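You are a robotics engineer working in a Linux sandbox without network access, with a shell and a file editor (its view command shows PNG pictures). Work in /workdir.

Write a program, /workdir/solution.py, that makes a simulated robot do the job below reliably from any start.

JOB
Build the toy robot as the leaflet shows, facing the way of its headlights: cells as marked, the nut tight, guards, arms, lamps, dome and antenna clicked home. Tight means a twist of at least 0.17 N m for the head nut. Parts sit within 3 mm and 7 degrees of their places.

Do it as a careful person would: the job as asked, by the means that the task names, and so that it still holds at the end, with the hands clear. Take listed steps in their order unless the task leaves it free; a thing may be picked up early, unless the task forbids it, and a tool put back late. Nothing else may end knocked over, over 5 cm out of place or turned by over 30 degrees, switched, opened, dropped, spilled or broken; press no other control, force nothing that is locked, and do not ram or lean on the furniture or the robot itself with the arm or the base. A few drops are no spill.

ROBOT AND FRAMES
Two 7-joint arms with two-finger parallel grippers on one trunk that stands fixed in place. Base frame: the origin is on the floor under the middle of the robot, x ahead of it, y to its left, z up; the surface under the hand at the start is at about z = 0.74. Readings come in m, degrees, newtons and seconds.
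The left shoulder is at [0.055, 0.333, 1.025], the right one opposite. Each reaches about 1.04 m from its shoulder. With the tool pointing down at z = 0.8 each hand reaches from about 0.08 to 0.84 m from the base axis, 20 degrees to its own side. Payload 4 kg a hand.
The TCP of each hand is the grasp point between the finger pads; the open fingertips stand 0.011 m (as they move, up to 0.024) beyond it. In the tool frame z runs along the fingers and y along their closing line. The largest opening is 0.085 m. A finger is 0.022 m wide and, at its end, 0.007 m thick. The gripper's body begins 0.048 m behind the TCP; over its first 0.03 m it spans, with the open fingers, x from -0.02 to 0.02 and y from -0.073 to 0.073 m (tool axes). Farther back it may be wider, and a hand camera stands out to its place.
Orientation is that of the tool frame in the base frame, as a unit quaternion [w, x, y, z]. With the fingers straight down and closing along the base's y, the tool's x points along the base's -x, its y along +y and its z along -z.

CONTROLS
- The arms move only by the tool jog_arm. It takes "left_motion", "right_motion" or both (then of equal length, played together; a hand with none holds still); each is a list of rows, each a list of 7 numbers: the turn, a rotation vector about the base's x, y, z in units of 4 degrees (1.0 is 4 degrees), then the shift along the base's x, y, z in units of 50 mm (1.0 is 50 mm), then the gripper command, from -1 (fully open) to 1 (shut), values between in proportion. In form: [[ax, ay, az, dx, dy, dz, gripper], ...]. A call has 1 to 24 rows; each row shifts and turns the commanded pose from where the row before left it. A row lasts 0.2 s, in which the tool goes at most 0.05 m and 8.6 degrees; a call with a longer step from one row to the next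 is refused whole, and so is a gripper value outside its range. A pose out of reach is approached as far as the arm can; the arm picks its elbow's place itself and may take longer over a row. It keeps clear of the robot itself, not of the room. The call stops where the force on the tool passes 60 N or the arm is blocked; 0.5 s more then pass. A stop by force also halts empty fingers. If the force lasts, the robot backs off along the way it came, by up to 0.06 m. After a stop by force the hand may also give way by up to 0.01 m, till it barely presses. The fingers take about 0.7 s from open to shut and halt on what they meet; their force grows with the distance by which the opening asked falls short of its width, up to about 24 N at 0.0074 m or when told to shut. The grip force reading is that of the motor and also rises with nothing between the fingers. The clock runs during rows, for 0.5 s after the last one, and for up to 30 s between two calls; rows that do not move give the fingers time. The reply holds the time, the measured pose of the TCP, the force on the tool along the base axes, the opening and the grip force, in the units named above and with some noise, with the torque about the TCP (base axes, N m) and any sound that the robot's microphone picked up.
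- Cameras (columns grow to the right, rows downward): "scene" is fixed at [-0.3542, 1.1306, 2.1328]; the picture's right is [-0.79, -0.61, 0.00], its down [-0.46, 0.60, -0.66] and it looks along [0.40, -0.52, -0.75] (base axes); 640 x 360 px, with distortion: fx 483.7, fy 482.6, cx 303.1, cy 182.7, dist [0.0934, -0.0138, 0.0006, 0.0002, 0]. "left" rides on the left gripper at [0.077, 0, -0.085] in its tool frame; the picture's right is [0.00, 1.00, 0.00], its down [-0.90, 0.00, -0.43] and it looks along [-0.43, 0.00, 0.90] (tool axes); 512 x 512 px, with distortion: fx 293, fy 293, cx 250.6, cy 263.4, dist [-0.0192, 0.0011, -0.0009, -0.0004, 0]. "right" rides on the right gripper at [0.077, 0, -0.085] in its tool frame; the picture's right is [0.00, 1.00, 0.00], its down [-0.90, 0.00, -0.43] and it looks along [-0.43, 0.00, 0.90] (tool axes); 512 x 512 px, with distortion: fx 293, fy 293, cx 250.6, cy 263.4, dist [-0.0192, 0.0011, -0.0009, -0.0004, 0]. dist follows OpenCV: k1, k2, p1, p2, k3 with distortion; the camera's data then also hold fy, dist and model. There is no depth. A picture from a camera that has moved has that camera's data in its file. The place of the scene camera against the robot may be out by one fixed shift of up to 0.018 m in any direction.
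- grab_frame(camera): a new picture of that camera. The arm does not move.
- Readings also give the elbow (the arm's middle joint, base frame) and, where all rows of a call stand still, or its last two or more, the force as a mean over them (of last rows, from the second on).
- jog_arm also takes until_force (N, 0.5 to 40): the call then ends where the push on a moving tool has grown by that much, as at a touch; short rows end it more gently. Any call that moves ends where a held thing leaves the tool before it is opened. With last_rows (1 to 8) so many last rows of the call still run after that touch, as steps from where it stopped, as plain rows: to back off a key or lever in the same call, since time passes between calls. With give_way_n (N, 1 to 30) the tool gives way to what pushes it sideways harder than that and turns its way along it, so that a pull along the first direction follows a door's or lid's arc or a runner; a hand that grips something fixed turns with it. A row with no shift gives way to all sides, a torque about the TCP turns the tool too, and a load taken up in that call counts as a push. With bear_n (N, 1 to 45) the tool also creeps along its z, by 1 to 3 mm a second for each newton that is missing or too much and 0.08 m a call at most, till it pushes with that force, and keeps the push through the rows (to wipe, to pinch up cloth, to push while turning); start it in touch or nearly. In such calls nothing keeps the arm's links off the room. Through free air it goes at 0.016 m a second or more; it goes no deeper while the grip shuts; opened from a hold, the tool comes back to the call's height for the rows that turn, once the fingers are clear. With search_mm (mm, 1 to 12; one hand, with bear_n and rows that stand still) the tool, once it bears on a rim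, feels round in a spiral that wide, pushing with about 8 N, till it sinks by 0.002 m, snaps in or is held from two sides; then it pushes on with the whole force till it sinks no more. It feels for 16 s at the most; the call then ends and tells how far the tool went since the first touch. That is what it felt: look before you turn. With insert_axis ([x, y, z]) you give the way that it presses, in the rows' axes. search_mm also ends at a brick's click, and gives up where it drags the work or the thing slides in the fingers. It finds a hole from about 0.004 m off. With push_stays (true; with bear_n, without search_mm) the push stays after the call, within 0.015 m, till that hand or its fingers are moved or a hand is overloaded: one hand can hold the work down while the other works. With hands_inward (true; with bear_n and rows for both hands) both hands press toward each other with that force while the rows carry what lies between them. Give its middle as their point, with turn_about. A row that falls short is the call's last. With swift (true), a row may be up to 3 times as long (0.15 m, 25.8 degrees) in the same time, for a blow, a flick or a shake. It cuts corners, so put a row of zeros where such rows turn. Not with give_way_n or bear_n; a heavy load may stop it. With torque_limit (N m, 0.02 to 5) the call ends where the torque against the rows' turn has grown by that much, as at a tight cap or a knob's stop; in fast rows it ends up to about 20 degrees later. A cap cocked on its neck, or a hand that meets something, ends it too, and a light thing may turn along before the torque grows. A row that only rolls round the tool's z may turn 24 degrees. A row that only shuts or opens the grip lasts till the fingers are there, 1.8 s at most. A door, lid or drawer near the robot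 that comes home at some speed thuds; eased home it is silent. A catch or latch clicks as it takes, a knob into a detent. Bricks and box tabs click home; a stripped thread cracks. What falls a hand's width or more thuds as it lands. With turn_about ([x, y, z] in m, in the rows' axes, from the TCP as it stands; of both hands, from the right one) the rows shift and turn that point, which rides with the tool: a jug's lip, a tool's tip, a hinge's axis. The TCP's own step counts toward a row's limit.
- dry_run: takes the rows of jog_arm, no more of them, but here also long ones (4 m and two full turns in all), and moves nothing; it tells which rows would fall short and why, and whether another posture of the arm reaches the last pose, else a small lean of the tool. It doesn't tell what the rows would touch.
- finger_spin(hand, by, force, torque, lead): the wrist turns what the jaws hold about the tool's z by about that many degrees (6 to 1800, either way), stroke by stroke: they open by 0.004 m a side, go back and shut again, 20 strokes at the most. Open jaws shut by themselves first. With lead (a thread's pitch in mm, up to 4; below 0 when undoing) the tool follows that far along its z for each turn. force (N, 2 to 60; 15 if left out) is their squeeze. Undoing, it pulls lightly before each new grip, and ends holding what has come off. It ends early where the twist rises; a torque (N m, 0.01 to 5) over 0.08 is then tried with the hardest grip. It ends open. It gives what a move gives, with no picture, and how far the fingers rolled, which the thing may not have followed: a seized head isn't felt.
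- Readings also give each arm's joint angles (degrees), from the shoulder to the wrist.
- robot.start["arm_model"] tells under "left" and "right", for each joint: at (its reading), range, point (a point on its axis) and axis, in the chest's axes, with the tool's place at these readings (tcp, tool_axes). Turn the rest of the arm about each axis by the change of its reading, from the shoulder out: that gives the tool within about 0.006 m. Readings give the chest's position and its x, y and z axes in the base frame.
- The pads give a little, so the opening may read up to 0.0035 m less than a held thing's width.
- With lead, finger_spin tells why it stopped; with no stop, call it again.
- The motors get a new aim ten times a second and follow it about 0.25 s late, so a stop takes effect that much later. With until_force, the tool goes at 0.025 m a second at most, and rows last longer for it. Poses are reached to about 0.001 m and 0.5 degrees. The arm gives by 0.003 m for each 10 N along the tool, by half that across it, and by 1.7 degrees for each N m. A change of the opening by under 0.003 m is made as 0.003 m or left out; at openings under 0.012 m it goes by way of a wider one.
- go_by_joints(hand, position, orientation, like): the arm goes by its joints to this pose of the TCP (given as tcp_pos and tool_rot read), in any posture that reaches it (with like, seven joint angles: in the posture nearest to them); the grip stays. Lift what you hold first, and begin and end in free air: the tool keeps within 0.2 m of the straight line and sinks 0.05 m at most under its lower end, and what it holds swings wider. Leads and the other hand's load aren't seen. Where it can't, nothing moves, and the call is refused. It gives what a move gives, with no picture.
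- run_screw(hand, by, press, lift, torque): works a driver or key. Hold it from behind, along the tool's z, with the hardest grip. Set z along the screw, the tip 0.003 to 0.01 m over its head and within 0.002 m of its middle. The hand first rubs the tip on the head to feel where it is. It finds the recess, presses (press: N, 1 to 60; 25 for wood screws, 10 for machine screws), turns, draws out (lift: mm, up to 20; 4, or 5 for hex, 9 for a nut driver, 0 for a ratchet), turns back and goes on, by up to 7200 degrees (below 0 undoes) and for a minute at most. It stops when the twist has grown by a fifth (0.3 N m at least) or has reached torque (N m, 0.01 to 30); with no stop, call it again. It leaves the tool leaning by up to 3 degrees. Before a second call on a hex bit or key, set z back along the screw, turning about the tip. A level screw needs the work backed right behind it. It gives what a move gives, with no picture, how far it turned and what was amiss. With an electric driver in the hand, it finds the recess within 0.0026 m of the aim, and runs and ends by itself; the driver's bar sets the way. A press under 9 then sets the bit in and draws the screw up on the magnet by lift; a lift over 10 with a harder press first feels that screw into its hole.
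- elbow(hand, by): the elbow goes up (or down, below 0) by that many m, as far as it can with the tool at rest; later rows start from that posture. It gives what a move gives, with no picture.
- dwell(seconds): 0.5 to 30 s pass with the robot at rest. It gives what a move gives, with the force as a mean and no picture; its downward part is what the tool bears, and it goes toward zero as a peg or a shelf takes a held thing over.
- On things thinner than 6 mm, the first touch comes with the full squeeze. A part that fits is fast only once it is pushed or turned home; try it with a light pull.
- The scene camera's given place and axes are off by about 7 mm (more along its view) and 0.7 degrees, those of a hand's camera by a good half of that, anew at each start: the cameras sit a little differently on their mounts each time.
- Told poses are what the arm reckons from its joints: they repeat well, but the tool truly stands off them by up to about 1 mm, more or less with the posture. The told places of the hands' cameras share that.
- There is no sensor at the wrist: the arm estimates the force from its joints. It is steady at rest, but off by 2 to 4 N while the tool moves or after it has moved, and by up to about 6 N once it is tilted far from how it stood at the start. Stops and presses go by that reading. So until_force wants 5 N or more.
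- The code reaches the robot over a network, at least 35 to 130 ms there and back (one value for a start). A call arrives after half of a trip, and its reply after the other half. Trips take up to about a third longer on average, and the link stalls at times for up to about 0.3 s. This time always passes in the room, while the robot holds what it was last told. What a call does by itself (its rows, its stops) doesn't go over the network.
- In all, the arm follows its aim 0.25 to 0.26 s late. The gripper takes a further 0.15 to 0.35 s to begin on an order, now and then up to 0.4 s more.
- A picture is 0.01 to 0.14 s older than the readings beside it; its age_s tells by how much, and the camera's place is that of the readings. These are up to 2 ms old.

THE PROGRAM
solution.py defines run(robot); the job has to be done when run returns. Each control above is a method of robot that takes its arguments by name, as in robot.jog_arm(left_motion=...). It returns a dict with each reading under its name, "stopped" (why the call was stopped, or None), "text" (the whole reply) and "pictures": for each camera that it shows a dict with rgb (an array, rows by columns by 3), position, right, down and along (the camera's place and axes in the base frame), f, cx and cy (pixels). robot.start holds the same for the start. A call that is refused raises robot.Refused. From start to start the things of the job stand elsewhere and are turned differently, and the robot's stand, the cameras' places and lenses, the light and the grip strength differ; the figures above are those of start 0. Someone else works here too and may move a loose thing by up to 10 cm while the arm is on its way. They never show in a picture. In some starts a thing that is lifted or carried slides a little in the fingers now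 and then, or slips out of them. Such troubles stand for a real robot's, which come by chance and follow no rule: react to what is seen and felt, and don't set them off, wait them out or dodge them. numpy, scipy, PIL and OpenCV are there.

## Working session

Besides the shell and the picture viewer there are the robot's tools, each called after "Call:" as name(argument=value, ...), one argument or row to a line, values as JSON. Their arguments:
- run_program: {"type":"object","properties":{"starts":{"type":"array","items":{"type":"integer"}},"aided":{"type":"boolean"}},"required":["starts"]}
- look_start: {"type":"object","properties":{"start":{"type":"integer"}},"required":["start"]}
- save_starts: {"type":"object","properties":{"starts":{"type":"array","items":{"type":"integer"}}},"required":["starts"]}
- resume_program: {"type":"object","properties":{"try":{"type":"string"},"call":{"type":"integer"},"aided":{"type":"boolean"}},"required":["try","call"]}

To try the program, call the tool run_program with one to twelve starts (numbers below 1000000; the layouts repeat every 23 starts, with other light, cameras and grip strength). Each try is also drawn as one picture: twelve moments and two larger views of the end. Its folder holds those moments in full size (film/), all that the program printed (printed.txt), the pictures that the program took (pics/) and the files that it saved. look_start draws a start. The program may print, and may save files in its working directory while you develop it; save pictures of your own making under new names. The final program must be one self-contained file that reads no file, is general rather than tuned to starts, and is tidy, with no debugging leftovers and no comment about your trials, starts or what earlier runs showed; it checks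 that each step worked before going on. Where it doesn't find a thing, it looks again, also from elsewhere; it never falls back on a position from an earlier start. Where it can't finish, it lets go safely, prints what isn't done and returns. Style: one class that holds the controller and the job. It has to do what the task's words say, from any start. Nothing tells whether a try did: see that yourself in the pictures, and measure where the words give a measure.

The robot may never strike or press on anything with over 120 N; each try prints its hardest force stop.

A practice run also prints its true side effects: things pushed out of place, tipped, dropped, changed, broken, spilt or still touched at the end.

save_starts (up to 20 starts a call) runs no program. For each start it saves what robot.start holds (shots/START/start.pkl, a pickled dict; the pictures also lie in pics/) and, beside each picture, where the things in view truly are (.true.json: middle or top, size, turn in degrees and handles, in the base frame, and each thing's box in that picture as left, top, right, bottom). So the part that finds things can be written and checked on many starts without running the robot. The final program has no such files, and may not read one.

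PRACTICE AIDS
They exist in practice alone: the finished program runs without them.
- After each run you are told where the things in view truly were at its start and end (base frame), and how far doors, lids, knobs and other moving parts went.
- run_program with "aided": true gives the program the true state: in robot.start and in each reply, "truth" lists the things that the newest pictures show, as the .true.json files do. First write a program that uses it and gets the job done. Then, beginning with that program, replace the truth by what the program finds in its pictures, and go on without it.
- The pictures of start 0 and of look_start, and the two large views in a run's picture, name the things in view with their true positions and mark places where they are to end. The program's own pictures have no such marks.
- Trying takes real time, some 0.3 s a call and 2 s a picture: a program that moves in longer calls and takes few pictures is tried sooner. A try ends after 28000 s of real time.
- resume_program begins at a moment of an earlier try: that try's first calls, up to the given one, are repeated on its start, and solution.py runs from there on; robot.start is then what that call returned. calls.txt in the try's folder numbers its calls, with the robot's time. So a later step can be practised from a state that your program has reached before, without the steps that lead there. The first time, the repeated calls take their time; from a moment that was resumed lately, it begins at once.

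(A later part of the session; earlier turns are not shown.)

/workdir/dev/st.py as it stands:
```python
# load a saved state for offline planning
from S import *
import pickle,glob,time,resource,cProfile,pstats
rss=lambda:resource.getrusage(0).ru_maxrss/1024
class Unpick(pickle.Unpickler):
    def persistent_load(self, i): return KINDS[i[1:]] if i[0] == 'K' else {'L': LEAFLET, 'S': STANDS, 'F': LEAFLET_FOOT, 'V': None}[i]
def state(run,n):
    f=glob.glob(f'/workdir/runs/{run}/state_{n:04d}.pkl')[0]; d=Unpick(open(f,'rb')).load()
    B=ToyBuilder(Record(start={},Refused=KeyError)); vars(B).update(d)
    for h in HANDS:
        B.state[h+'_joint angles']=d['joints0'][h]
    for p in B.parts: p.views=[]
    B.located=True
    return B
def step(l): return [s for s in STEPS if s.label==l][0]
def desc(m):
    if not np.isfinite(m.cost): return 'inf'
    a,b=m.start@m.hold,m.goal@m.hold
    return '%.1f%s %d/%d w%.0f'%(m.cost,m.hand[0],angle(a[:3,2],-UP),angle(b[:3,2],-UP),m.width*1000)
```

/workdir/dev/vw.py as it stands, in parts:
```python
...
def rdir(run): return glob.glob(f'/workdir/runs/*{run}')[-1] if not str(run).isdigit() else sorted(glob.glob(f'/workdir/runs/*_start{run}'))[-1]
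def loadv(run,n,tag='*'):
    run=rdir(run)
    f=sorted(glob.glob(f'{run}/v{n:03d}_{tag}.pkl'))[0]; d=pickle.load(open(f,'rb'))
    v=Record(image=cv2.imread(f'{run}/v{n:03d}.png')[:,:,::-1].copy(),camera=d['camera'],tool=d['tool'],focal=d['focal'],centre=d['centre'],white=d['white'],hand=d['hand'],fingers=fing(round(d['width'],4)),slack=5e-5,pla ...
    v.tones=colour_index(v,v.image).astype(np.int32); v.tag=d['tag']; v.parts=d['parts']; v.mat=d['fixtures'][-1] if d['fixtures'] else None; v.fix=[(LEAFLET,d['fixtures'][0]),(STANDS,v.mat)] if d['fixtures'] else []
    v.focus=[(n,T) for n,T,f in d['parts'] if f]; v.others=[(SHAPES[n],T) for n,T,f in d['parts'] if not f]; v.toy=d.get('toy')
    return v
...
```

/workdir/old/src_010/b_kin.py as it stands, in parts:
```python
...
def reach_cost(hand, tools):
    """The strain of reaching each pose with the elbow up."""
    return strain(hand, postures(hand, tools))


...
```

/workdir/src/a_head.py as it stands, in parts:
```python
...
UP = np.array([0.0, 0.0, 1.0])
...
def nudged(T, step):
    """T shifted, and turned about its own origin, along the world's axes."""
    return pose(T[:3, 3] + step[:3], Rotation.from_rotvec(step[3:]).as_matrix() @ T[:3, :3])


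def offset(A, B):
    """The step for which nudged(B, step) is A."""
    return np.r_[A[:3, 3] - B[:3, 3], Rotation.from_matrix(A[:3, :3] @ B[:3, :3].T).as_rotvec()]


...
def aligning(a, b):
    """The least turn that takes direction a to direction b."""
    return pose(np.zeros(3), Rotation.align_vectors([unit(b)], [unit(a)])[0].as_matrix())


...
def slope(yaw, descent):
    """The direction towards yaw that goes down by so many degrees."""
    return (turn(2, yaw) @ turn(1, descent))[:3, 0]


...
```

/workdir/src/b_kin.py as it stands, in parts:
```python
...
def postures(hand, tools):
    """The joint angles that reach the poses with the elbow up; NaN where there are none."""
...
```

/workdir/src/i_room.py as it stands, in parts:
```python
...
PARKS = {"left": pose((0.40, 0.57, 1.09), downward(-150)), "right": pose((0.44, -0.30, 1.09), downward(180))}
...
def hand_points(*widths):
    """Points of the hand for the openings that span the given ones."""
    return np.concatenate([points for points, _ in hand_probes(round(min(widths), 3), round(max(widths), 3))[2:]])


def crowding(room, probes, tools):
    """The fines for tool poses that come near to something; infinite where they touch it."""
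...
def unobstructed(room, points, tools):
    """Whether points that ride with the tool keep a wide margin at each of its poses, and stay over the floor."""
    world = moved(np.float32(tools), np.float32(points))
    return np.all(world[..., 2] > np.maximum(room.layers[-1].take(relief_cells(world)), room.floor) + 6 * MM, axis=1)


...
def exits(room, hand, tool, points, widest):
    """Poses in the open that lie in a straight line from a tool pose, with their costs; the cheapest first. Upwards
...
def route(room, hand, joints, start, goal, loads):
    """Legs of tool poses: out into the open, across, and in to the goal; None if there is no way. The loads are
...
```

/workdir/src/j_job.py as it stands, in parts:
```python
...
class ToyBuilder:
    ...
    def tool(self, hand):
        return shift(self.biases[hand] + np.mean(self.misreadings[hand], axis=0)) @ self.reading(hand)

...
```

```bash
cd /workdir; grep -n "== dome" -A32 runs/022_start173/log.txt | cut -c1-200 | head -34; grep -n "== red lamp" -A70 runs/022_start195/log.txt | cut -c1-210 | sed -n '1,75p' | awk '/== antenna/{exit} {print}'
```

```text
253:== dome  #804 t=1493 cpu=139 mb=254
254-  take dome left cost 0.9 lean 0/0 open 53 at [ 0.24 -0.21  0.75] up 0->0 tip [0. 0. 9.]
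255-    v100 inspect [-0.4 -0.3 1.1 | 0.2 0.1 -0.0] m=1.15 lead 2.4 6.9 plain 
256-  taken w=42.0/41.6
257-    v101 held [0.1 -0.1 -1.0 | -0.7 0.8 -0.2] m=0.95 n=133
258-    v101 toy [0.7 0.2 -0.7 | -0.1 0.0 -0.3] m=0.91 parent [-0.4 -0.0 0.1 | 0.0 0.1 -0.5] m=0.68
259-    v102 held [-0.1 -0.0 0.0 | -0.1 0.7 0.0] m=0.99 n=134
260-    v102 toy [0.2 0.1 -0.0 | 0.0 0.0 0.0] m=0.89 parent [-0.2 0.0 0.2 | 0.1 0.3 -0.0] m=0.69
261-  lowered to 7.0 peck [0. 0. 0.] F [-1.5  1.6  3.9]
262-    v103 held [-0.1 -0.1 0.0 | -0.3 1.0 -0.2] m=0.96 n=134
263-    v103 toy [0.0 -0.3 -0.1 | -0.0 -0.0 -0.0] m=0.90 parent [0.1 0.0 -0.0 | 0.1 -0.3 -0.2] m=0.69
264-  lowered to 2.2 peck [0. 0. 0.] F [-0.5  0.5  2.7]
265-      #844 t=1552 jog_arm {'bear_n': 24}  F=[-4.9  3.1 23.1] z=980.9 w=41.7 | heard: snap
266-    v104 toy [-1.2 -5.2 0.0 | -0.5 0.1 -1.7] m=0.71 parent [-0.1 -1.0 0.3 | 0.3 -0.2 0.2] m=0.64
267-  v104 CHECK dome home=True fast=True [-0.5 -0.0 1.3 | 0.2 0.1 -0.0] m=1.09 lead 5.3 ev 5722
268-== antenna  #848 t=1558 cpu=144 mb=294
269-  take antenna right cost 2.8 lean 27/28 open 24 at [ 0.31 -0.37  0.75] up 0->1 tip [ 5.  0. 20.]
270-    v105 inspect [-0.4 0.4 0.4 | 0.3 -0.1 -0.0] m=1.08 lead 9.4 13.7 plain 
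271-  taken w=13.5/13.5
272-    v106 held [-0.8 0.4 0.5 | 0.5 1.2 -0.3] m=0.77 n=96
273-    v106 toy [0.2 -0.3 0.5 | 0.5 -0.2 -0.1] m=0.98 parent [-0.7 0.2 0.4 | 0.1 0.1 -0.1] m=0.81
274-    v107 held [-0.7 -0.0 0.8 | 0.2 2.0 -0.0] m=0.64 n=97
275-    v107 toy [0.4 -0.1 -0.1 | 0.0 -0.0 0.0] m=0.99 parent [-0.3 0.0 0.1 | -0.0 0.0 0.2] m=0.77
276-  lowered to -0.2 peck [0. 0. 0.] F [-5.4 -1.2  3.6]
277-      #876 t=1606 jog_arm {'bear_n': 24}  F=[-4.6 -1.1 23. ] z=928.3 w=14.1 | heard: snap
278-    v108 toy [-0.4 0.1 0.0 | 0.0 0.1 -0.0] m=0.90 parent [-0.1 0.0 0.0 | -0.1 -0.2 -0.2] m=0.79
279-  v108 CHECK antenna home=True fast=True [0.8 0.1 -0.7 | 0.2 0.8 0.0] m=0.89 lead 11.1 ev 1439
280-== review  #880 t=1611
281-    TRAVEL FAILED right [ 0.4  -0.05  1.06] [-72.9 -69.9 105.5 | -6.0 -5.5 -103.0] [ 32.3  57.8   3.1  36.7 -19.4 112.  -35.1] [[  27.72    6.35   -0.    101.47  -20.83   57.16 -123.65]]
282-    TRAVEL FAILED right [ 0.38 -0.04  1.06] [-90.8 -62.4 105.5 | -7.0 -4.9 -118.0] [ 32.3  57.8   3.1  36.7 -19.4 112.  -35.1] [[  35.05    2.26   -0.    106.    -12.85   50.47 -148.71]]
283-    TRAVEL FAILED right [ 0.41 -0.01  1.08] [-64.0 -36.9 117.5 | -17.1 -13.7 -102.0] [ 32.3  57.8   3.1  36.7 -19.4 112.  -35.1] [[  37.43   14.73   -0.     84.97   -7.71   70.9  -140.5 ]]
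284-    TRAVEL FAILED right [ 0.42 -0.05  1.06] [-53.7 -72.4 105.5 | -5.1 -6.0 -88.0] [ 32.3  57.8   3.1  36.7 -19.4 112.  -35.1] [[  23.29   12.1    -0.     94.43  -24.23   65.53 -104.67]]
285-    TRAVEL FAILED right [0.38 0.09 1.06] [-90.8 66.1 105.5 | 7.9 -3.7 121.7] [ 32.3  57.8   3.1  36.7 -19.4 112.  -35.1] [[ 63.93  40.53  -0.    49.07  20.31 103.49  58.57]]
256:== red lamp  #814 t=1494 cpu=222 mb=303
257-  take red lamp right cost 4.3 lean 16/72 open 25 at [0.36 0.38 0.76] up 88->1 tip [ 3.  0. 11.]
258-    v102 inspect [-0.3 -0.1 0.0 | 0.3 -1.1 -0.4] m=1.09 lead 2.3 2.6 plain 
259-  taken w=14.9/14.4
260-    v103 held [0.2 0.2 -1.7 | 0.1 1.3 -0.1] m=0.99 n=112
261-    v103 toy [0.3 0.4 0.2 | -0.1 0.1 -0.3] m=0.89 parent [0.0 -0.3 -0.1 | -0.2 0.0 0.8] m=0.93
262-    v104 held [0.5 0.0 -0.9 | 0.2 2.1 -0.1] m=0.97 n=114
263-    v104 toy [0.1 0.3 0.0 | 0.0 -0.0 -0.2] m=0.87 parent [0.2 0.4 -0.1 | -0.3 -0.1 -0.2] m=0.91
264-      #845 t=1543 jog_arm {'until_force': 6} row 5 (right hand): touch F=[ 1.6 -0.2  0.1] z=969.7 w=14.9 | 
265-  lowered to 8.4 peck [0. 0. 0.] F [ 1.2 -0.1 -0.6]
266-    v105 held [0.4 -0.0 -0.6 | 0.1 -0.1 -0.4] m=1.01 n=104
267-    v105 toy [-0.3 0.2 -0.2 | 0.0 -0.0 0.1] m=0.84 parent [0.1 0.1 -0.0 | -0.1 -0.2 -0.0] m=0.84
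268-  !! SETBACK RuntimeError('the red lamp has shifted too far in the fingers') ['place', 'insert', 'align']
269:== red lamp  #853 t=1550 cpu=226 mb=307
270-  SET DOWN red lamp [0.37 0.04 0.75]
271-    v106 held [0.1 -0.1 0.0 | -0.2 -2.6 0.5] m=0.95 n=115
272-    v107 inspect [0.6 0.0 0.2 | 0.0 -0.0 -0.0] m=1.17 lead 3.7 plain 
273-  take red lamp left cost 2.1 lean 0/0 open 25 at [0.36 0.04 0.75] up 0->0 tip [4. 0. 3.]
274-    v108 inspect [0.3 -0.6 -0.1 | -0.3 -0.2 0.0] m=1.14 lead 3.0 4.4 plain 
275-  taken w=14.9/14.4
276-    v109 held [0.2 -0.1 -1.0 | 0.1 2.7 -0.1] m=1.05 n=78
277-    v109 toy [-0.6 -1.1 -0.7 | 0.1 0.1 -0.0] m=0.96 parent [0.1 -0.0 -0.0 | 0.0 -0.1 -0.1] m=0.79
278-    v110 held [0.0 -0.0 -0.1 | 0.3 0.4 -0.1] m=0.99 n=68
279-    v110 toy [0.4 -0.0 -0.1 | 0.0 -0.0 0.1] m=0.93 parent [-0.1 -0.0 -0.0 | -0.0 0.1 0.1] m=0.89
280-  lowered to 1.8 peck [0. 0. 0.] F [-2.   6.   7.4]
281-      #898 t=1619 jog_arm {'bear_n': 24}  F=[-5.1  8.1 23.7] z=969.6 w=14.9 | heard: snap
282-    v111 toy [-0.1 0.1 0.3 | -0.0 0.0 -0.1] m=0.96 parent [0.1 0.0 0.0 | 0.0 -0.1 -0.1] m=0.87
283-  v111 CHECK red lamp home=True fast=True [0.1 -0.4 0.1 | -0.9 -0.6 0.0] m=1.11 lead 3.6 ev 503
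284-== dome  #902 t=1624 cpu=230 mb=310
285-  take dome left cost 0.9 lean 0/0 open 53 at [ 0.48 -0.11  0.75] up 0->0 tip [0. 0. 9.]
286-    v112 inspect [0.3 0.2 0.0 | -0.2 -0.3 0.0] m=1.16 lead 3.8 7.6 plain 
287-  taken w=41.6/41.6
288-    v113 held [-0.6 0.0 -0.2 | 0.2 -1.0 -0.4] m=0.90 n=133
289-    v113 toy [0.9 0.4 0.0 | -0.0 -0.0 -0.1] m=0.92 parent [-0.2 0.0 -0.0 | -0.0 0.2 0.2] m=0.76
290-    v114 held [-0.2 -0.1 0.5 | -0.1 -0.2 -0.1] m=0.90 n=134
291-    v114 toy [-0.3 0.1 -0.1 | -0.0 0.1 -0.0] m=0.91 parent [-0.1 -0.0 -0.1 | -0.0 0.2 0.0] m=0.74
292-  lowered to 0.5 peck [0. 0. 0.] F [0.7 2.1 4. ]
293-      #931 t=1673 jog_arm {'bear_n': 24}  F=[-3.3  4.7 24.1] z=988.1 w=41.6 | heard: snap
294-    v115 toy [0.1 0.0 0.2 | 0.0 -0.0 0.1] m=0.93 parent [0.0 0.1 0.0 | 0.0 0.0 -0.0] m=0.77
295-  v115 CHECK dome home=True fast=True [-0.5 -0.1 1.3 | -0.3 0.5 0.0] m=1.01 lead 5.1 ev 4581
```

```bash
cd /workdir/dev; cat > full.py <<'EOF'
import sys,cv2,numpy as np
from vw import rdir
ims=[]
for a in sys.argv[1:]:
    run,ns=a.split(':')
    for n in ns.split(','):
        im=cv2.imread(f'{rdir(run)}/v{int(n):03d}.png'); cv2.putText(im,f'{run} v{n}',(4,16),0,.5,(255,255,255),2); ims.append(im)
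cols=min(3,len(ims)); ims+= [ims[0]*0]*(-len(ims)%cols)
cv2.imwrite('/workdir/view/a.png',np.vstack([np.hstack(ims[i:i+cols]) for i in range(0,len(ims),cols)]))
EOF
./py full.py 195:115,117,118 173:108,109,110; ls ../runs/022_start173/v1*png | tail -3
```

```text
../runs/022_start173/v106.png
../runs/022_start173/v107.png
../runs/022_start173/v108.png[ WARN:0@1.743] global loadsave.cpp:275 findDecoder imread_('/workdir/runs/022_start173/v109.png'): can't open/read file: check file path/integrity
[ WARN:0@1.745] global loadsave.cpp:275 findDecoder imread_('/workdir/runs/022_start173/v110.png'): can't open/read file: check file path/integrity
Traceback (most recent call last):
  File "/workdir/dev/full.py", line 9, in <module>
    cv2.imwrite('/workdir/view/a.png',np.vstack([np.hstack(ims[i:i+cols]) for i in range(0,len(ims),cols)]))
                                                 ~~~~~~~~~^^^^^^^^^^^^^^^
ValueError: all the input arrays must have same number of dimensions, but the array at index 0 has 3 dimension(s) and the array at index 1 has 1 dimension(s)
```

```bash
cd /workdir/dev; ./py full.py 195:115,116,117,118 173:107,108; sed -n 935,960p ../runs/022_start195/calls.txt | cut -c1-200
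```

```text
935 1677.9 s grab_frame
936 1679.7 s jog_arm
937 1685.0 s jog_arm
938 1685.9 s jog_arm
939 1687.5 s elbow
940 1688.3 s jog_arm
941 1691.1 s jog_arm
942 1692.9 s jog_arm
943 1694.0 s dwell
944 1694.1 s grab_frame
945 1696.2 s jog_arm
946 1698.7 s jog_arm
947 1699.5 s jog_arm
948 1700.3 s jog_arm
949 1701.1 s jog_arm
950 1702.3 s jog_arm
951 1704.3 s jog_arm
952 1706.1 s jog_arm
953 1711.5 s jog_arm
954 1713.9 s jog_arm
955 1715.2 s elbow
956 1717.0 s jog_arm
957 1718.2 s dwell
958 1718.3 s grab_frame
959 1726.1 s jog_arm
960 1726.9 s jog_arm
```

View /workdir/view/a.png

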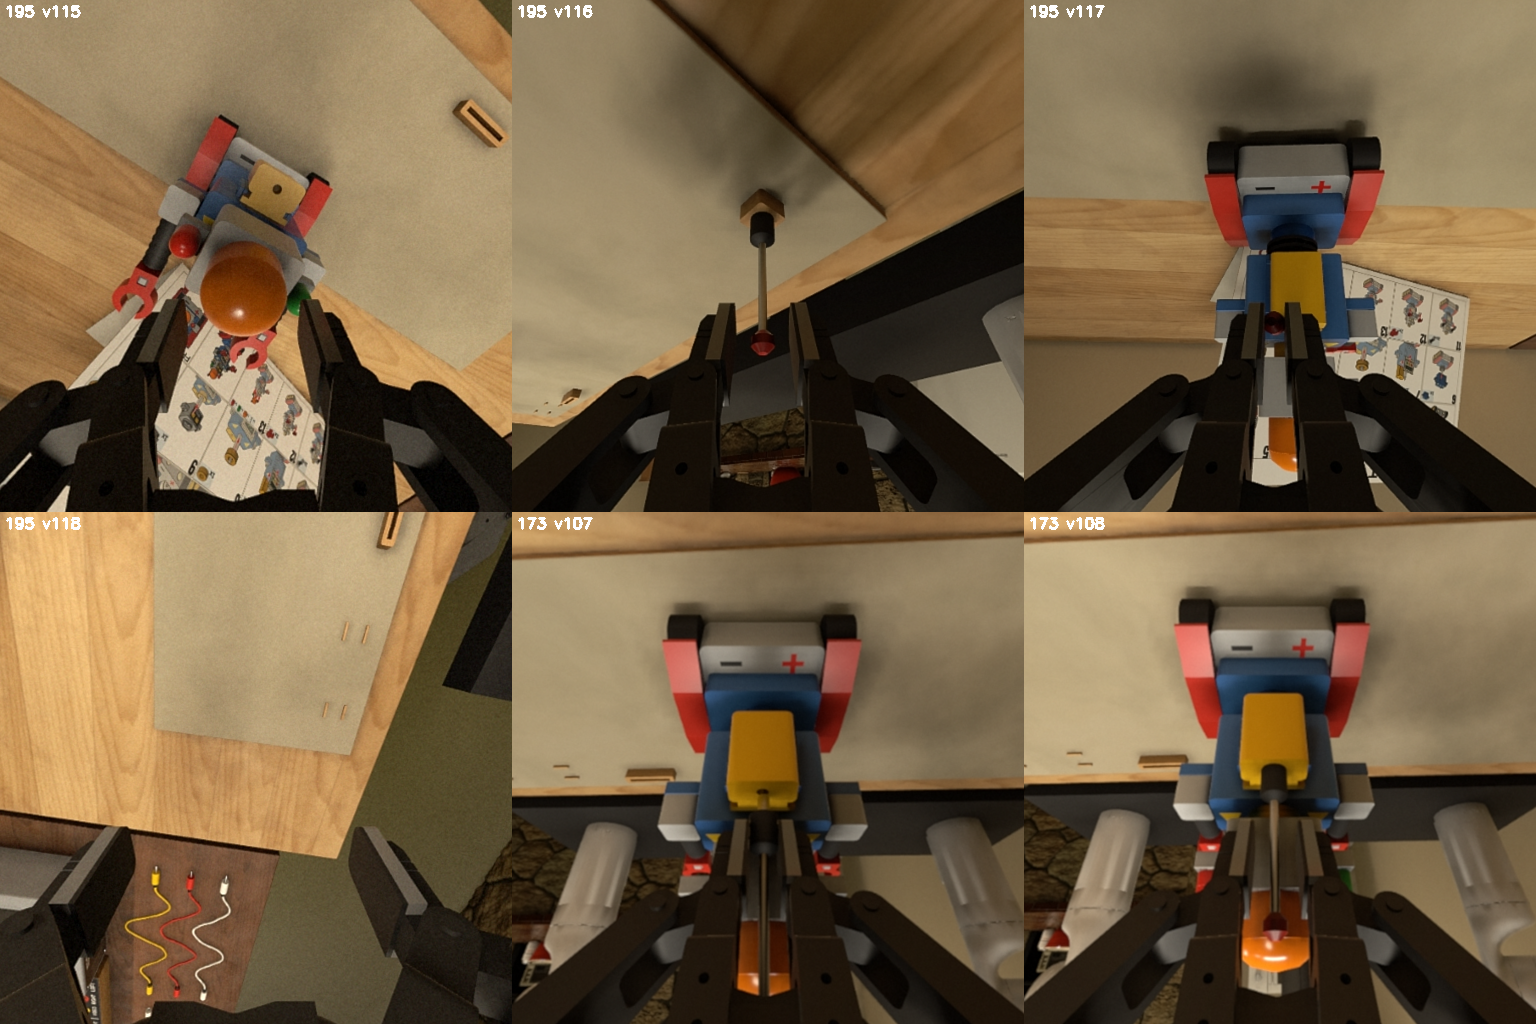

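```bash
cd /workdir/dev; cat ../src/b_kin.py | sed -n 1,98p; cat > q14.py <<'EOF'
from vw import *
from st import state
B=state('022_start173',848)
v=loadv(173,108,'check')
for p in B.parts: p.T=None
ps={}
for n,T,f in v.parts:
    p=[p for p in B.parts if p.kind.name==n and p.T is None][0]; p.T=T
j=np.array([32.3,57.8,3.1,36.7,-19.4,112.,-35.1]); B.state['right_joint angles']=j
B.state['left_joint angles']=postures('left',PARKS['left'])[0]
room=B.room(parked=False); tool=v.tool; w=v.width
print(tool,postures('right',tool),w)
loads=[hand_points(w),hand_points(w,.085),hand_points(.085)]
print('exits',[(round(c,2),t[:3,3]) for c,t in exits(room,'right',tool,*loads[:2])])
righting, shares = offset(aligning(tool[:3, 2], -UP), np.eye(4))[3:], np.linspace(0, 1, 25)
ways = [np.r_[0.24 * direction, part * righting] for direction in (UP, -tool[:3, 2]) for part in (0, 1)]
ways += [np.r_[0.24 * slope(yaw, descent), 0, 0, 0] for yaw in range(0, 360, 45) for descent in (-55, -15)]
for k,way in enumerate(ways):
    line = np.array([nudged(tool, share * way) for share in shares])
    fines, reach = crowding(room, [(loads[0], (4, 0.4, 0.05))], line), reach_cost(room, 'right', line)
    print(k,''.join('X' if f>=4 else '.' for f in fines),''.join('X' if np.isinf(f) else '.' for f in reach),''.join('.' if f else 'X' for f in unobstructed(room,loads[1],line)))
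print(route(room,'right',j,tool,PARKS['right'],loads) is not None)
EOF
./py q14.py
```

```text
# ---------------------------------------------------------------- the arms' kinematics

SIDE = {"left": 1.0, "right": -1.0}
JOINT_LOW = np.array([-175.0, -126.0, -175.0, 2.0, -175.0, -117.0, -175.0])
JOINT_HIGH = np.array([175.0, 126.0, 175.0, 145.0, 175.0, 117.0, 175.0])
UPPER_ARM, FOREARM, WRIST_TO_TCP = 0.4208, 0.3143, 0.3095
MOUNT = pose([0.0769, 0, -0.0847], Rotation.from_euler("zy", [90, -25.5], degrees=True).as_matrix())


def shoulder(hand):
    return np.array([0.06, 0.33 * SIDE[hand], 1.025])


def joint_signs(hand):
    s = SIDE[hand]
    return np.array([-s, 1, s, 1, s, 1, s])


def forward(hand, joints):
    """Tool poses, elbows and wrists for rows of joint angles."""
    s = SIDE[hand]
    a = np.atleast_2d(joints) * joint_signs(hand)
    T = shift(shoulder(hand)) @ turn(2, a[:, 0]) @ turn(1, a[:, 1]) @ shift(0, 0.0117 * s, 0) @ turn(2, a[:, 2])
    T = T @ shift(0, 0, UPPER_ARM) @ turn(1, a[:, 3])
    elbow = T[:, :3, 3]
    T = T @ shift(0, -0.0129 * s, FOREARM) @ turn(2, a[:, 4]) @ turn(1, a[:, 5])
    return T @ shift(0, 0, WRIST_TO_TCP) @ turn(2, a[:, 6] + 180), elbow, T[:, :3, 3]


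def postures(hand, tools):
    """The joint angles that reach the poses with the elbow up; NaN where there are none."""
    tools = np.reshape(tools, (-1, 4, 4))
    wrist = tools[:, :3, 3] - WRIST_TO_TCP * tools[:, :3, 2]
    aim = wrist - shoulder(hand)
    for _ in range(3):
        reach = np.linalg.norm(aim, axis=1, keepdims=True)
        along = aim / reach
        cosine = (UPPER_ARM ** 2 + reach ** 2 - FOREARM ** 2) / (2 * UPPER_ARM * reach)
        near = np.clip(cosine, -0.9999, 0.9999)
        upper = near * along + np.sqrt(1 - near ** 2) * np.cross(along, unit(np.cross(UP, along)))
        a = np.zeros((len(tools), 7))
        a[:, 0] = np.degrees(np.arctan2(along[:, 1], along[:, 0]))
        a[:, 1] = np.degrees(np.arctan2(np.sum(upper[:, :2] * unit(along[:, :2]), axis=1), upper[:, 2]))
        a[:, 3] = angle(upper, aim - UPPER_ARM * upper)
        aim = aim + wrist - forward(hand, a * joint_signs(hand))[2]
    R = np.swapaxes(turn(2, a[:, 0]) @ turn(1, a[:, 1] + a[:, 3]), 1, 2) @ tools
    a[:, 4] = np.degrees(np.arctan2(R[:, 1, 2], R[:, 0, 2]))
    a[:, 5] = np.degrees(np.arccos(np.clip(R[:, 2, 2], -1, 1)))
    a[:, 6] = np.degrees(np.arctan2(-R[:, 2, 1], R[:, 2, 0]))
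    a[np.abs(cosine[:, 0]) > 0.9999] = np.nan
    return a * joint_signs(hand)


def relaxed(hand, tool):
    """A tool pose, leaned a little if the arm would be stretched out at it."""
    axis = unit(np.cross(tool[:3, 2], tool[:3, 3] - shoulder(hand)))
    tools = [nudged(tool, np.r_[0, 0, 0, np.radians(lean) * axis]) for lean in (0, 3, 6, 9)]
    return tools[np.argmax(np.r_[postures(hand, tools[:-1])[:, 3] > 20, True])]


def skeleton(hand, joints):
    """Points of the arm for rows of joint angles: seven of its links (the fifth is the elbow), the wrist, and the hand."""
    tool, elbow, wrist = forward(hand, joints)
    links = [shoulder(hand) + k * (elbow - shoulder(hand)) / 4 for k in range(5)] + [elbow + k * (wrist - elbow) / 3 for k in (1, 2, 3)]
    return np.concatenate([np.stack(links, 1), moved(tool, [(0, 0, -0.2), (0, 0, -0.1), (0, 0, 0), MOUNT[:3, 3]])], axis=1)


def swivel(hand, joints):
    """How far the elbow has swung from its highest place, in degrees."""
    _, elbow, wrist = forward(hand, joints)
    along, upper = unit(wrist[0] - shoulder(hand)), elbow[0] - shoulder(hand)
    across = unit(np.cross(UP, along))
    return np.degrees(np.arctan2(upper @ across, upper @ np.cross(along, across)))


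def follow(hand, joints, tools):
    """The postures of an arm that follows the poses with the least motion of its joints."""
    track, probe = [], np.r_[np.zeros((1, 7)), 0.01 * np.eye(7)]
    for goal in list(tools) + [tools[-1]]:
        T = forward(hand, joints + probe)[0]
        spin = T[1:, :3, :3] @ T[0, :3, :3].T
        slopes = np.c_[T[1:, :3, 3] - T[0, :3, 3], spin[:, 2, 1], spin[:, 0, 2], spin[:, 1, 0]].T / 0.01
        joints = joints + slopes.T @ np.linalg.solve(slopes @ slopes.T + 1e-9 * np.eye(6), offset(goal, T[0]))
        track.append(joints)
    track = np.array(track[:-2] + track[-1:])
    track[np.linalg.norm(forward(hand, track)[0][:, :3, 3] - np.array(tools)[:, :3, 3], axis=1) > 0.02] = np.nan
    return track


def sweep(hand, first, last):
    """Tool poses, at most a row apart, of an arm that goes straight by its joints from one posture to another."""
    shares = np.linspace(0, 1, 17)
    tools = forward(hand, first + np.outer(shares, last - first))[0]
    ways = np.linalg.norm(np.diff(tools[:, :3, 3], axis=0), axis=1)
    turns = np.degrees(Rotation.from_matrix(tools[1:, :3, :3] @ np.swapaxes(tools[:-1, :3, :3], 1, 2)).magnitude())
    rows = np.r_[0, np.cumsum(np.maximum(np.maximum(ways / 0.036, turns / 7.8), np.abs(last - first).max() / 160 + 1e-6))]
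    return forward(hand, first + np.outer(np.interp(eased(rows[-1]) * rows[-1], rows, shares), last - first))[0]
[[ 0.8558 -0.0322 -0.5162  0.4711]
 [-0.0337 -0.9994  0.0063  0.0231]
 [-0.5161  0.012  -0.8564  0.9587]
 [ 0.      0.      0.      1.    ]] [[ 31.4942  57.9915  -0.      36.4439 -17.2181 111.6749 -36.197 ]] 0.0195
exits []
0 ......................... XXXXXXXXXXXXXXXXXXXXXXXXX XXXXXXX..................
1 ......................... XXXXX.XXXXXXXXXXXXXXXXXXX XXXXXXX..................
2 ......................... XXXXXXXXXXXXXXXXXXXXXXXXX XXXXXX...................
3 ......................... XXXXXXXXXXXXXXXXXXXXXXXXX XXXXXX...................
4 ......................... XXXXXXXXXXXXXXXXXXXXXXXXX XXXXXX...................
5 ......................... XXXXXXXXXXXXXXXXXXXXXXXXX XXXX.....................
6 .XXXX.................... XXXXXXXXXXXXXXXXXXXXXXXXX XXXXXXX..................
7 .XX...................... XXXXXXXXXXXXXXXXXXXXXXXXX XXXXXX...................
8 .XXXX.................... XXXXXXXXXXXXXXXXXXXXXXXXX XXXXXXXX.................
9 .XXX..................... XXXXXXXXXXXXXXXXXXXXXXXXX XXXXXXXXXX...............
10 .XXXXXX.................. XXXXXXXXXXXXXXXXXXXXXXXXX XXXXXXXXXX...............
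11 .XXXXXXXX................ XX......................X XXXXXXXXXXXXXXX..........
12 .XXXXXXX................. XXXXXXXXXXXXXXXXXXXXXXXXX XXXXXXXXXX...............
13 .XXXXXXXXXX.............. X........................ XXXXXXXXXXXXX............
14 .XXXXXX.................. XXXXXXXXXXXXXXXXXXXXXXXXX XXXXXXXXXX...............
15 .XXXXXXXX................ X........................ XXXXXXXXXXXXXX...........
16 .XXXX.................... XXXXXXXXXXXXXXXXXXXXXXXXX XXXXXXXX.................
17 .XXX..................... XX....................... XXXXXXXXX................
18 .XXXX.................... XXXXXXXXXXXXXXXXXXXXXXXXX XXXXXXX..................
19 .XX...................... XXXXXXXXXXXXXXXXXXXXXXXXX XXXXXX...................
False
```

```bash
cd /workdir; awk '/== right guard/{f=1} /== right cell/{exit} f' runs/022_start201/log.txt | cut -c1-190; echo ------; awk '/== right guard/{f=1} /== right cell/{exit} f' runs/022_start187/log.txt | cut -c1-190 | head -30; echo -----;  awk '/== left guard/{f=1} /== right guard/{exit} f' runs/022_start195/log.txt | cut -c1-190 | head -24
```

```text
== right guard  #84 t=153 cpu=40 mb=223
  take guard right cost 5.9 lean 9/20 open 37 at [ 0.62 -0.19  0.75] up 29->0 tip [-0.  0.  7.]
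    v16 inspect [-0.4 -0.1 0.8 | 0.1 0.1 0.0] m=1.13 lead 5.4 13.9 plain 
  !! SETBACK RuntimeError('the fingers missed the guard') ['fetch', 'take', 'take', 'grasp']
== right guard  #100 t=191 cpu=50 mb=200
  take guard right cost 5.9 lean 9/20 open 37 at [ 0.62 -0.19  0.75] up 29->0 tip [-0.  0.  7.]
    v17 inspect [4.8 -1.2 5.9 | -0.1 62.2 2.1] m=0.97 lead 5.5 plain 
  !! SETBACK RuntimeError('the guard lies otherwise than planned') ['fetch', 'take', 'take']
== right guard  #108 t=208 cpu=56 mb=207
  take guard right cost 6.6 lean 36/73 open 24 at [ 0.63 -0.19  0.75] up 91->30 tip [12.  4.  6.]
    v18 inspect [0.3 -0.6 -0.2 | -0.1 -1.1 0.0] m=1.10 lead 8.6 13.3 plain 
  taken w=13.1/13.0
  SET DOWN guard [ 0.39 -0.06  0.78]
    v19 held [-0.0 -0.1 -0.1 | 0.1 -0.1 -0.1] m=1.11 n=79
    v20 inspect [-6.1 11.3 0.2 | -0.2 -0.4 42.0] m=0.74 lead 1.7 plain 
  take guard left cost 2.2 lean 9/9 open 34 at [ 0.39 -0.04  0.75] up 0->0 tip [19.  0.  6.]
    v21 inspect [-30.5 -19.9 13.0 | -28.9 -177.0 0.7] m=1.16 lead 7.9 10.4 plain 
  !! SETBACK RuntimeError('the guard lies otherwise than planned') ['fetch', 'take', 'take']
== right guard  #148 t=306 cpu=150 mb=195
  take guard right cost 14.3 lean 20/52 open 31 at [ 0.36 -0.06  0.76] up 179->108 tip [0. 1. 3.]
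    v22 inspect [0.5 -1.4 0.4 | 0.6 -0.3 -0.3] m=1.10 lead 3.4 11.7 plain 
  !! SETBACK RuntimeError('the fingers missed the guard') ['fetch', 'take', 'take', 'grasp']
== right guard  #164 t=363 cpu=184 mb=212
  take guard right cost 14.1 lean 20/52 open 31 at [ 0.36 -0.07  0.76] up 180->108 tip [0. 1. 3.]
    v23 inspect [-6.6 3.1 0.3 | -0.3 -0.6 0.4] m=1.06 lead 3.8 plain 
  !! SETBACK RuntimeError('the guard lies otherwise than planned') ['fetch', 'take', 'take']
== right guard  #169 t=399 cpu=217 mb=207
  take guard right cost 13.6 lean 21/52 open 31 at [ 0.35 -0.06  0.76] up 179->108 tip [7. 1. 5.]
    v24 inspect [0.0 0.1 -0.0 | 0.0 0.1 -0.0] m=1.11 lead 3.6 4.4 plain 
  !! SETBACK RuntimeError('the fingers missed the guard') ['fetch', 'take', 'take', 'grasp']
== right guard  #181 t=446 cpu=254 mb=207
  take guard right cost 13.7 lean 20/52 open 31 at [ 0.35 -0.06  0.76] up 180->108 tip [7. 1. 5.]
    v25 inspect [6.7 -2.4 -0.4 | -0.0 0.3 0.1] m=1.13 lead 3.2 plain 
  !! SETBACK RuntimeError('the guard lies otherwise than planned') ['fetch', 'take', 'take']
== right guard  #188 t=487 cpu=284 mb=207
  take guard right cost 14.3 lean 20/52 open 31 at [ 0.36 -0.07  0.76] up 180->108 tip [0. 1. 3.]
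    v26 inspect [0.3 -0.3 0.2 | 0.0 0.4 -0.0] m=1.14 lead 3.8 9.6 plain 
  !! SETBACK RuntimeError('the fingers missed the guard') ['fetch', 'take', 'take', 'grasp']
== right guard  #204 t=545 cpu=314 mb=207
  take guard right cost 14.4 lean 20/52 open 31 at [ 0.36 -0.07  0.76] up 180->108 tip [4. 1. 3.]
    v27 inspect [-26.2 13.1 -1.0 | 0.4 -17.4 6.3] m=1.17 lead 0.7 UNSURE 
  !! SETBACK RuntimeError('the guard lies otherwise than planned') ['fetch', 'take', 'take']
== right guard  #211 t=590 cpu=343 mb=207
    study guard
    v28 inspect [0.0 -0.7 -0.7 | -1.3 -3.5 -0.5] m=1.14 lead 7.7 13.0 plain 
  take guard right cost 7.9 lean 46/82 open 37 at [ 0.33 -0.05  0.76] up 159->42 tip [18.  1.  5.]
    v29 inspect [-0.1 -0.4 0.4 | 0.3 0.0 -0.1] m=1.10 lead 6.5 16.8 plain 
  taken w=25.6/25.9
  SET DOWN guard [ 0.43 -0.04  0.79]
    v30 held [0.4 -0.2 -0.3 | 1.6 -0.9 -1.9] m=1.15 n=46
    v31 inspect [-22.2 7.8 0.2 | -0.2 0.1 14.5] m=1.12 lead 2.8 plain 
  take guard left cost 2.2 lean 18/18 open 34 at [ 0.41 -0.04  0.75] up 0->0 tip [12.  0.  6.]
    v32 inspect [-2.0 0.9 -0.0 | -0.1 -0.4 -0.1] m=1.15 lead 4.0 1.2 plain 
  taken w=22.7/23.0
    v33 held [0.8 -0.1 0.2 | -0.1 -0.4 0.2] m=1.09 n=106
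    v33 toy [1.6 1.0 -0.8 | 0.1 0.2 -0.1] m=1.07 
    v34 held [0.1 0.0 -0.2 | 0.0 0.1 -0.0] m=1.09 n=104
    v34 toy [0.0 0.0 -0.1 | 0.0 -0.0 0.0] m=1.06 
  lowered to 0.8 peck [0. 0. 0.] F [ 0.  -1.4  2.6]
      #274 t=713 jog_arm {'bear_n': 24}  F=[-6.8  1.8 24. ] z=818.0 w=22.7 | heard: snap
    v35 toy [0.1 0.3 -0.5 | 0.1 0.0 0.0] m=1.06 
  v35 CHECK right guard home=True fast=True [-0.1 -0.2 0.1 | -0.3 0.0 0.4] m=1.16 lead 23.0 ev 5581
------
== right guard  #88 t=163 cpu=40 mb=223
  take guard right cost 2.4 lean 18/18 open 28 at [ 0.59 -0.2   0.75] up 1->0 tip [12.  0.  6.]
    v16 inspect [-0.5 -0.1 0.5 | 0.4 0.1 -0.1] m=1.15 lead 2.7 5.7 plain 
  !! SETBACK RuntimeError('the fingers missed the guard') ['fetch', 'take', 'take', 'grasp']
== right guard  #104 t=190 cpu=42 mb=227
  take guard right cost 3.7 lean 18/18 open 28 at [ 0.59 -0.2   0.75] up 1->0 tip [12.  0.  8.]
    v17 inspect [-33.9 52.1 12.6 | -178.5 -12.9 -1.0] m=0.85 lead 0.6 UNSURE 
  !! SETBACK RuntimeError('the guard lies otherwise than planned') ['fetch', 'take', 'take']
== right guard  #109 t=194 cpu=43 mb=228
    study guard
    v18 inspect [35.6 4.4 -12.9 | 177.7 26.0 0.8] m=1.16 lead 3.6 10.2 plain 
  take guard right cost 2.9 lean 9/9 open 34 at [ 0.59 -0.14  0.75] up 0->0 tip [19.  0.  5.]
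    v19 inspect [-0.6 0.4 0.1 | 0.1 -0.1 -0.0] m=1.15 lead 1.4 8.9 plain 
  taken w=22.8/23.0
    v20 held [-0.2 -0.2 0.4 | 0.7 -0.3 -0.0] m=1.07 n=122
    v20 toy [2.0 0.3 0.6 | -0.0 -0.2 0.0] m=1.10 
    v21 held [0.1 0.1 -0.3 | -0.0 0.1 -0.0] m=1.04 n=123
    v21 toy [-0.3 0.2 0.1 | -0.0 0.1 0.0] m=1.10 
  lowered to 1.4 peck [0. 0. 0.] F [-1.8 -0.2  3.1]
      #141 t=243 jog_arm {'bear_n': 24}  F=[-8.  -4.7 23.5] z=817.2 w=22.8 | heard: snap
    v22 toy [0.2 0.2 -0.1 | 0.0 -0.0 0.1] m=1.10 
  v22 CHECK right guard home=True fast=True [-0.4 -0.1 0.6 | 0.3 0.3 0.0] m=1.11 lead 22.9 ev 5681
-----
== left guard  #42 t=66 cpu=35 mb=210
  take guard left cost 2.0 lean 9/9 open 34 at [0.35 0.   0.75] up 0->0 tip [19.  0.  5.]
    v11 inspect [-0.3 0.6 -0.0 | -0.1 -0.1 -0.0] m=1.15 lead 2.4 4.9 plain 
  !! SETBACK RuntimeError('the fingers missed the guard') ['fetch', 'take', 'take', 'grasp']
== left guard  #57 t=124 cpu=39 mb=223
  take guard right cost 2.0 lean 9/9 open 34 at [0.35 0.   0.75] up 0->0 tip [19.  0.  5.]
    v12 inspect [44.5 -39.0 11.5 | -3.6 -90.4 -6.2] m=1.16 lead 8.3 plain 
  !! SETBACK RuntimeError('the guard lies otherwise than planned') ['fetch', 'take', 'take']
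== left guard  #65 t=138 cpu=40 mb=223
  take guard right cost 2.4 lean 27/27 open 34 at [ 0.29 -0.17  0.75] up 14->0 tip [4. 0. 7.]
    v13 inspect [-0.3 0.0 0.7 | 0.3 -0.3 -0.0] m=1.17 lead 8.3 8.3 plain 
  taken w=22.8/23.0
    v14 toy [0.3 -0.3 0.3 | 0.0 0.1 0.0] m=1.03 
    v15 held [0.6 0.0 0.2 | 0.3 0.2 -0.2] m=1.06 n=103
    v15 toy [-0.3 0.4 0.3 | 0.0 0.1 -0.1] m=1.08 
    v16 held [0.0 -0.0 -0.1 | -0.0 0.0 0.1] m=1.08 n=106
    v16 toy [0.3 0.0 0.3 | 0.0 -0.0 0.1] m=1.10 
  lowered to 1.2 peck [0. 0. 0.] F [-2.3 -3.7  5.6]
      #99 t=187 jog_arm {'bear_n': 24}  F=[-7.5 -9.8 23. ] z=817.0 w=22.8 | heard: snap
    v17 toy [0.2 0.2 -0.1 | -0.1 0.1 -0.1] m=1.09 
  v17 CHECK left guard home=True fast=True [-0.3 0.1 0.4 | 0.0 -0.2 0.1] m=1.15 lead 23.5 ev 5894
```

```bash
cd /workdir; awk '/== antenna/{f=1} /== review/{exit} f' runs/022_start203/log.txt | cut -c1-170; echo -----;  awk '/== antenna/{f=1} /== review/{exit} f' runs/022_start184/log.txt | cut -c1-170 | head -16;  echo -----;  awk '/== left cell/{f=1} /== cover/{exit} f' runs/022_start173/log.txt | cut -c1-170 | head -16
```

```text
== antenna  #792 t=1397 cpu=140 mb=293
  take antenna left cost 2.6 lean 27/28 open 24 at [ 0.36 -0.25  0.75] up 0->1 tip [ 2.  0. 20.]
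    v97 inspect [-0.0 -0.3 0.3 | -0.1 0.0 0.0] m=1.08 lead 10.9 15.4 plain 
  taken w=14.1/13.5
    v98 held [-1.6 0.1 1.3 | 0.4 2.1 -0.3] m=0.84 n=116
    v98 toy [-0.1 0.4 0.8 | 0.0 -0.2 0.0] m=1.06 parent [0.0 -0.0 -0.5 | -0.2 -0.2 -0.2] m=0.87
    v99 held [-1.7 -0.2 2.1 | -0.7 2.3 0.3] m=0.78 n=114
    v99 toy [0.0 -0.2 -0.2 | 0.0 0.0 0.0] m=1.04 parent [-0.2 0.1 0.1 | 0.0 -0.0 -0.1] m=0.79
      #822 t=1446 jog_arm {'until_force': 6} row 5 (left hand): touch F=[0.  0.9 1.7] z=942.0 w=14.1 | 
  lowered to 10.0 peck [0. 0. 0.] F [-0.1  0.6  1.5]
    v100 held [-2.2 -0.0 2.8 | 0.1 3.0 -0.1] m=0.82 n=114
    v100 toy [-0.1 0.2 0.2 | 0.1 0.0 0.1] m=1.06 parent [-0.1 -0.1 -0.0 | -0.1 -0.0 0.1] m=0.74
  lowered to 8.7 peck [0. 0. 0.] F [-0.7  0.1  5.2]
    v101 held [-0.5 -0.0 0.4 | 0.0 1.0 -0.1] m=0.88 n=112
    v101 toy [0.0 0.1 -0.1 | 0.0 0.0 -0.0] m=1.05 parent [0.0 -0.1 -0.1 | 0.0 -0.0 0.1] m=0.76
      #841 t=1464 jog_arm {'until_force': 6} row 5 (left hand): touch F=[-1.  -0.6  1.5] z=940.2 w=14.1 | 
  lowered to 8.6 peck [ 1.1  0.  15. ] F [-0.2 -0.5  1.4]
    v102 held [-0.1 -0.0 0.1 | -0.1 -0.2 0.0] m=0.88 n=111
    v102 toy [0.1 -0.1 0.1 | -0.0 -0.0 0.0] m=1.06 parent [-0.1 -0.1 0.1 | -0.1 -0.0 -0.1] m=0.75
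      #851 t=1474 jog_arm {'until_force': 6} row 5 (left hand): touch F=[ 0.1 -1.4  2.8] z=941.2 w=14.1 | 
  lowered to 8.9 peck [ -1.1  -0.  -15. ] F [-0.1 -1.4  2.7]
    v103 held [-0.3 0.0 0.3 | -0.0 0.5 -0.0] m=0.84 n=114
    v103 toy [0.1 0.0 -0.2 | -0.0 0.0 -0.0] m=1.06 parent [0.1 -0.0 -0.1 | 0.0 -0.0 -0.1] m=0.75
  lowered to 9.2 peck [2.2  0.01 0.  ] F [ 3.  -1.2  5.8]
    v104 held [-0.0 -0.0 0.0 | 0.1 -0.1 -0.1] m=0.86 n=114
    v104 toy [-0.1 0.1 -0.1 | 0.0 -0.0 0.0] m=1.04 parent [0.1 -0.0 -0.0 | -0.1 -0.1 0.0] m=0.72
      #870 t=1494 jog_arm {'until_force': 6} row 5 (left hand): touch F=[-1.2  0.2  2.6] z=940.9 w=14.1 | 
  lowered to 8.8 peck [-2.2  -0.01  0.  ] F [-1.   0.1  2.4]
    v105 held [-0.2 -0.0 0.4 | -0.0 0.1 -0.0] m=0.86 n=113
    v105 toy [0.2 -0.3 0.2 | -0.1 0.0 -0.0] m=1.05 parent [-0.0 0.0 0.1 | 0.0 -0.1 -0.1] m=0.74
  lowered to 9.2 peck [ -0.    0.9 -15. ] F [ 1.  -0.1  0.4]
    v106 held [2.1 0.1 -2.1 | 0.5 -12.2 -0.4] m=0.94 n=114
    v106 toy [-0.3 0.0 -0.2 | -0.0 -0.0 -0.0] m=1.05 parent [-0.1 0.0 -0.0 | 0.1 0.1 0.2] m=0.76
  lowered to 8.1 peck [ 0.  -0.9 15. ] F [ 0.8 -0.5  5. ]
    v107 held [-1.3 0.2 1.5 | 0.6 6.0 -0.3] m=0.88 n=116
    v107 toy [-0.0 0.2 -0.3 | -0.0 0.1 -0.0] m=1.06 parent [-0.2 0.1 0.2 | 0.0 0.1 0.1] m=0.85
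  lowered to 8.0 peck [1.1 0.9 0. ] F [-0.6  0.   6.4]
    v108 held [-0.6 -0.1 0.6 | 0.1 1.5 -0.1] m=0.90 n=118
    v108 toy [0.3 -0.2 0.3 | -0.0 -0.1 0.0] m=1.06 parent [0.1 -0.0 0.0 | -0.1 -0.2 -0.2] m=0.77
  lowered to 7.8 peck [-1.1 -0.9  0. ] F [0.3 0.9 6.6]
  !! SETBACK RuntimeError('the antenna did not go in') ['place', 'insert']
== antenna  #909 t=1534 cpu=153 mb=300
  SET DOWN antenna [ 0.36 -0.25  0.75]
    v109 held [0.4 0.0 -0.6 | -0.3 -0.8 0.2] m=0.89 n=114
      #921 t=1555 jog_arm {'until_force': 8} row 5 (left hand): touch F=[-1.2 -1.5  2.6] z=801.6 w=14.1 | 
    v110 inspect False m=0.48 lead -4.3 plain 
  !! SETBACK RuntimeError('the antenna is not where it was') ['put_aside', 'set_down', 'set_down', 'inspect', 'inspect']
== antenna  #926 t=1560 cpu=154 mb=304
    RECOVER antenna [ 0.36 -0.25  0.79]
    recovered [ 0.34 -0.24  0.76] merit 0.95
  take antenna left cost 6.7 lean 9/90 open 21 at [ 0.34 -0.24  0.76] up 99->2 tip [ 3.  0. 85.]
    v113 inspect [-0.4 0.0 0.1 | -0.0 -0.2 -0.1] m=1.03 lead 12.5 15.1 plain 
  taken w=10.0/10.0
    v114 held [0.3 0.7 -0.7 | 0.1 0.3 1.0] m=1.05 n=182
    v114 toy [0.7 0.4 -0.2 | -0.1 -0.2 0.9] m=0.78 parent [-0.1 0.1 -0.0 | 0.2 0.3 -0.9] m=0.84
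    v115 held [0.0 -0.0 -0.1 | 0.2 0.2 -0.0] m=0.99 n=185
    v115 toy [-0.2 -0.5 0.0 | -0.1 -0.0 -0.0] m=0.82 parent [-0.0 0.2 -0.0 | 0.1 0.1 -0.0] m=0.85
      #969 t=1644 jog_arm {'until_force': 6} row 5 (left hand): touch F=[-3.3 -2.7  3. ] z=985.9 w=10.0 | 
  lowered to 11.5 peck [0. 0. 0.] F [-3.3 -2.8  2.7]
    v116 held [-0.0 -0.1 -0.1 | 0.1 0.0 -0.3] m=0.99 n=183
    v116 toy [0.2 -0.2 0.1 | -0.0 0.0 -0.0] m=0.83 parent [0.1 0.2 -0.0 | 0.1 -0.0 0.2] m=0.87
      #979 t=1653 jog_arm {'until_force': 6} row 5 (left hand): touch F=[-2.8 -1.3  3.9] z=985.8 w=10.0 | 
  lowered to 11.3 peck [0. 0. 0.] F [-3.  -1.1  3.6]
    v117 held [0.0 -0.0 -0.2 | 0.1 0.3 -0.0] m=0.97 n=182
    v117 toy [-0.6 -0.3 -0.0 | -0.1 0.1 -0.0] m=0.83 parent [0.2 0.2 -0.0 | 0.0 -0.1 0.0] m=0.87
      #989 t=1661 jog_arm {'until_force': 6} row 5 (left hand): touch F=[-3.4 -3.2  4.4] z=985.8 w=10.0 | 
  lowered to 11.4 peck [ 0.29  1.06 15.  ] F [-3.4 -2.2  3.1]
    v118 held [0.0 -0.0 -0.2 | 0.1 0.4 -0.0] m=0.97 n=183
    v118 toy [0.2 0.1 0.0 | -0.0 -0.0 0.1] m=0.83 parent [0.0 0.0 -0.0 | 0.0 0.0 0.0] m=0.87
  lowered to 0.6 peck [ -0.29  -1.06 -15.  ] F [-2.4 -2.4  6.5]
      #1002 t=1675 jog_arm {'bear_n': 24}  F=[-0.5 -1.  24.4] z=972.9 w=10.0 | heard: snap
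    v119 toy [-0.5 1.2 -0.1 | 0.3 0.3 1.2] m=0.68 parent [-0.1 -0.1 -0.1 | 0.0 -0.2 -1.0] m=0.64
  v119 CHECK antenna home=True fast=True [-0.0 0.3 0.1 | -0.6 -0.0 -0.0] m=1.09 lead 15.2 ev 3961
-----
== antenna  #836 t=1507 cpu=144 mb=296
  take antenna left cost 2.4 lean 27/28 open 24 at [ 0.31 -0.25  0.75] up 0->1 tip [-5.  0. 20.]
    v103 inspect [0.9 1.0 -0.2 | 0.2 -0.0 -0.0] m=1.07 lead 7.5 11.6 plain 
  taken w=13.7/13.5
    v104 held [2.8 -0.1 -3.7 | 0.1 -0.8 -0.1] m=1.01 n=65
    v104 toy [0.0 -0.1 -0.7 | -0.0 -0.1 0.0] m=0.99 parent [-0.0 0.0 -0.1 | -0.0 0.0 0.3] m=0.66
  !! SETBACK RuntimeError('the antenna has shifted too far in the fingers') ['place', 'insert', 'align']
== antenna  #859 t=1549 cpu=147 mb=300
  SET DOWN antenna [ 0.46 -0.05  0.76]
    v105 held [-0.1 0.1 0.2 | -0.2 0.0 0.0] m=0.97 n=67
    v106 inspect [9.3 -8.7 0.2 | 0.6 -0.8 13.7] m=0.96 lead 8.4 plain 
  take antenna left cost 4.0 lean 1/91 open 24 at [ 0.48 -0.06  0.76] up 91->1 tip [-3.  0. 28.]
    v107 inspect [-0.0 -0.7 0.6 | 0.7 -0.5 1.4] m=1.00 lead 9.5 14.4 plain 
  taken w=14.1/13.5
    v108 held [-0.0 -0.2 -1.8 | -0.1 -0.2 -0.7] m=0.95 n=131
    v108 toy [-0.6 0.6 0.6 | 0.0 0.1 0.1] m=1.09 parent [-0.1 -0.0 0.0 | 0.0 -0.3 0.0] m=0.85
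-----
== left cell  #148 t=258 cpu=51 mb=227
  take cell right cost 3.3 lean 15/45 open 61 at [0.28 0.42 0.76] up 89->90 tip [ 8. -3.  0.]
    v24 inspect [-0.8 -0.7 0.3 | -0.0 -0.1 -0.0] m=1.14 lead 3.2 6.8 plain 
  taken w=50.1/50.0
    v25 held [1.9 0.0 -1.7 | 1.0 -1.0 0.5] m=0.98 n=189
    v25 toy [0.1 0.1 -0.7 | 0.3 -0.0 0.2] m=1.02 
    v26 held [0.3 -0.1 -0.4 | 0.2 -0.6 0.5] m=0.97 n=189
    v26 toy [-0.2 0.2 0.2 | 0.1 0.1 0.0] m=0.97 
  !! SETBACK RuntimeError('the cell has shifted too far in the fingers') ['place', 'insert', 'align']
== left cell  #174 t=300 cpu=55 mb=230
  SET DOWN cell [ 0.34 -0.14  0.76]
    v27 held [-1.5 0.2 2.1 | 0.0 -0.0 -0.1] m=1.08 n=192
    v28 inspect [0.1 -1.1 0.0 | -0.4 0.7 0.4] m=1.10 lead 10.5 plain 
  take cell right cost 2.1 lean 15/30 open 61 at [ 0.34 -0.14  0.76] up 89->90 tip [ 0.  1. -0.]
    v29 inspect [0.8 -1.2 -0.1 | 0.3 -0.5 -0.4] m=1.07 lead 3.0 4.4 plain 
  taken w=50.1/50.0
```

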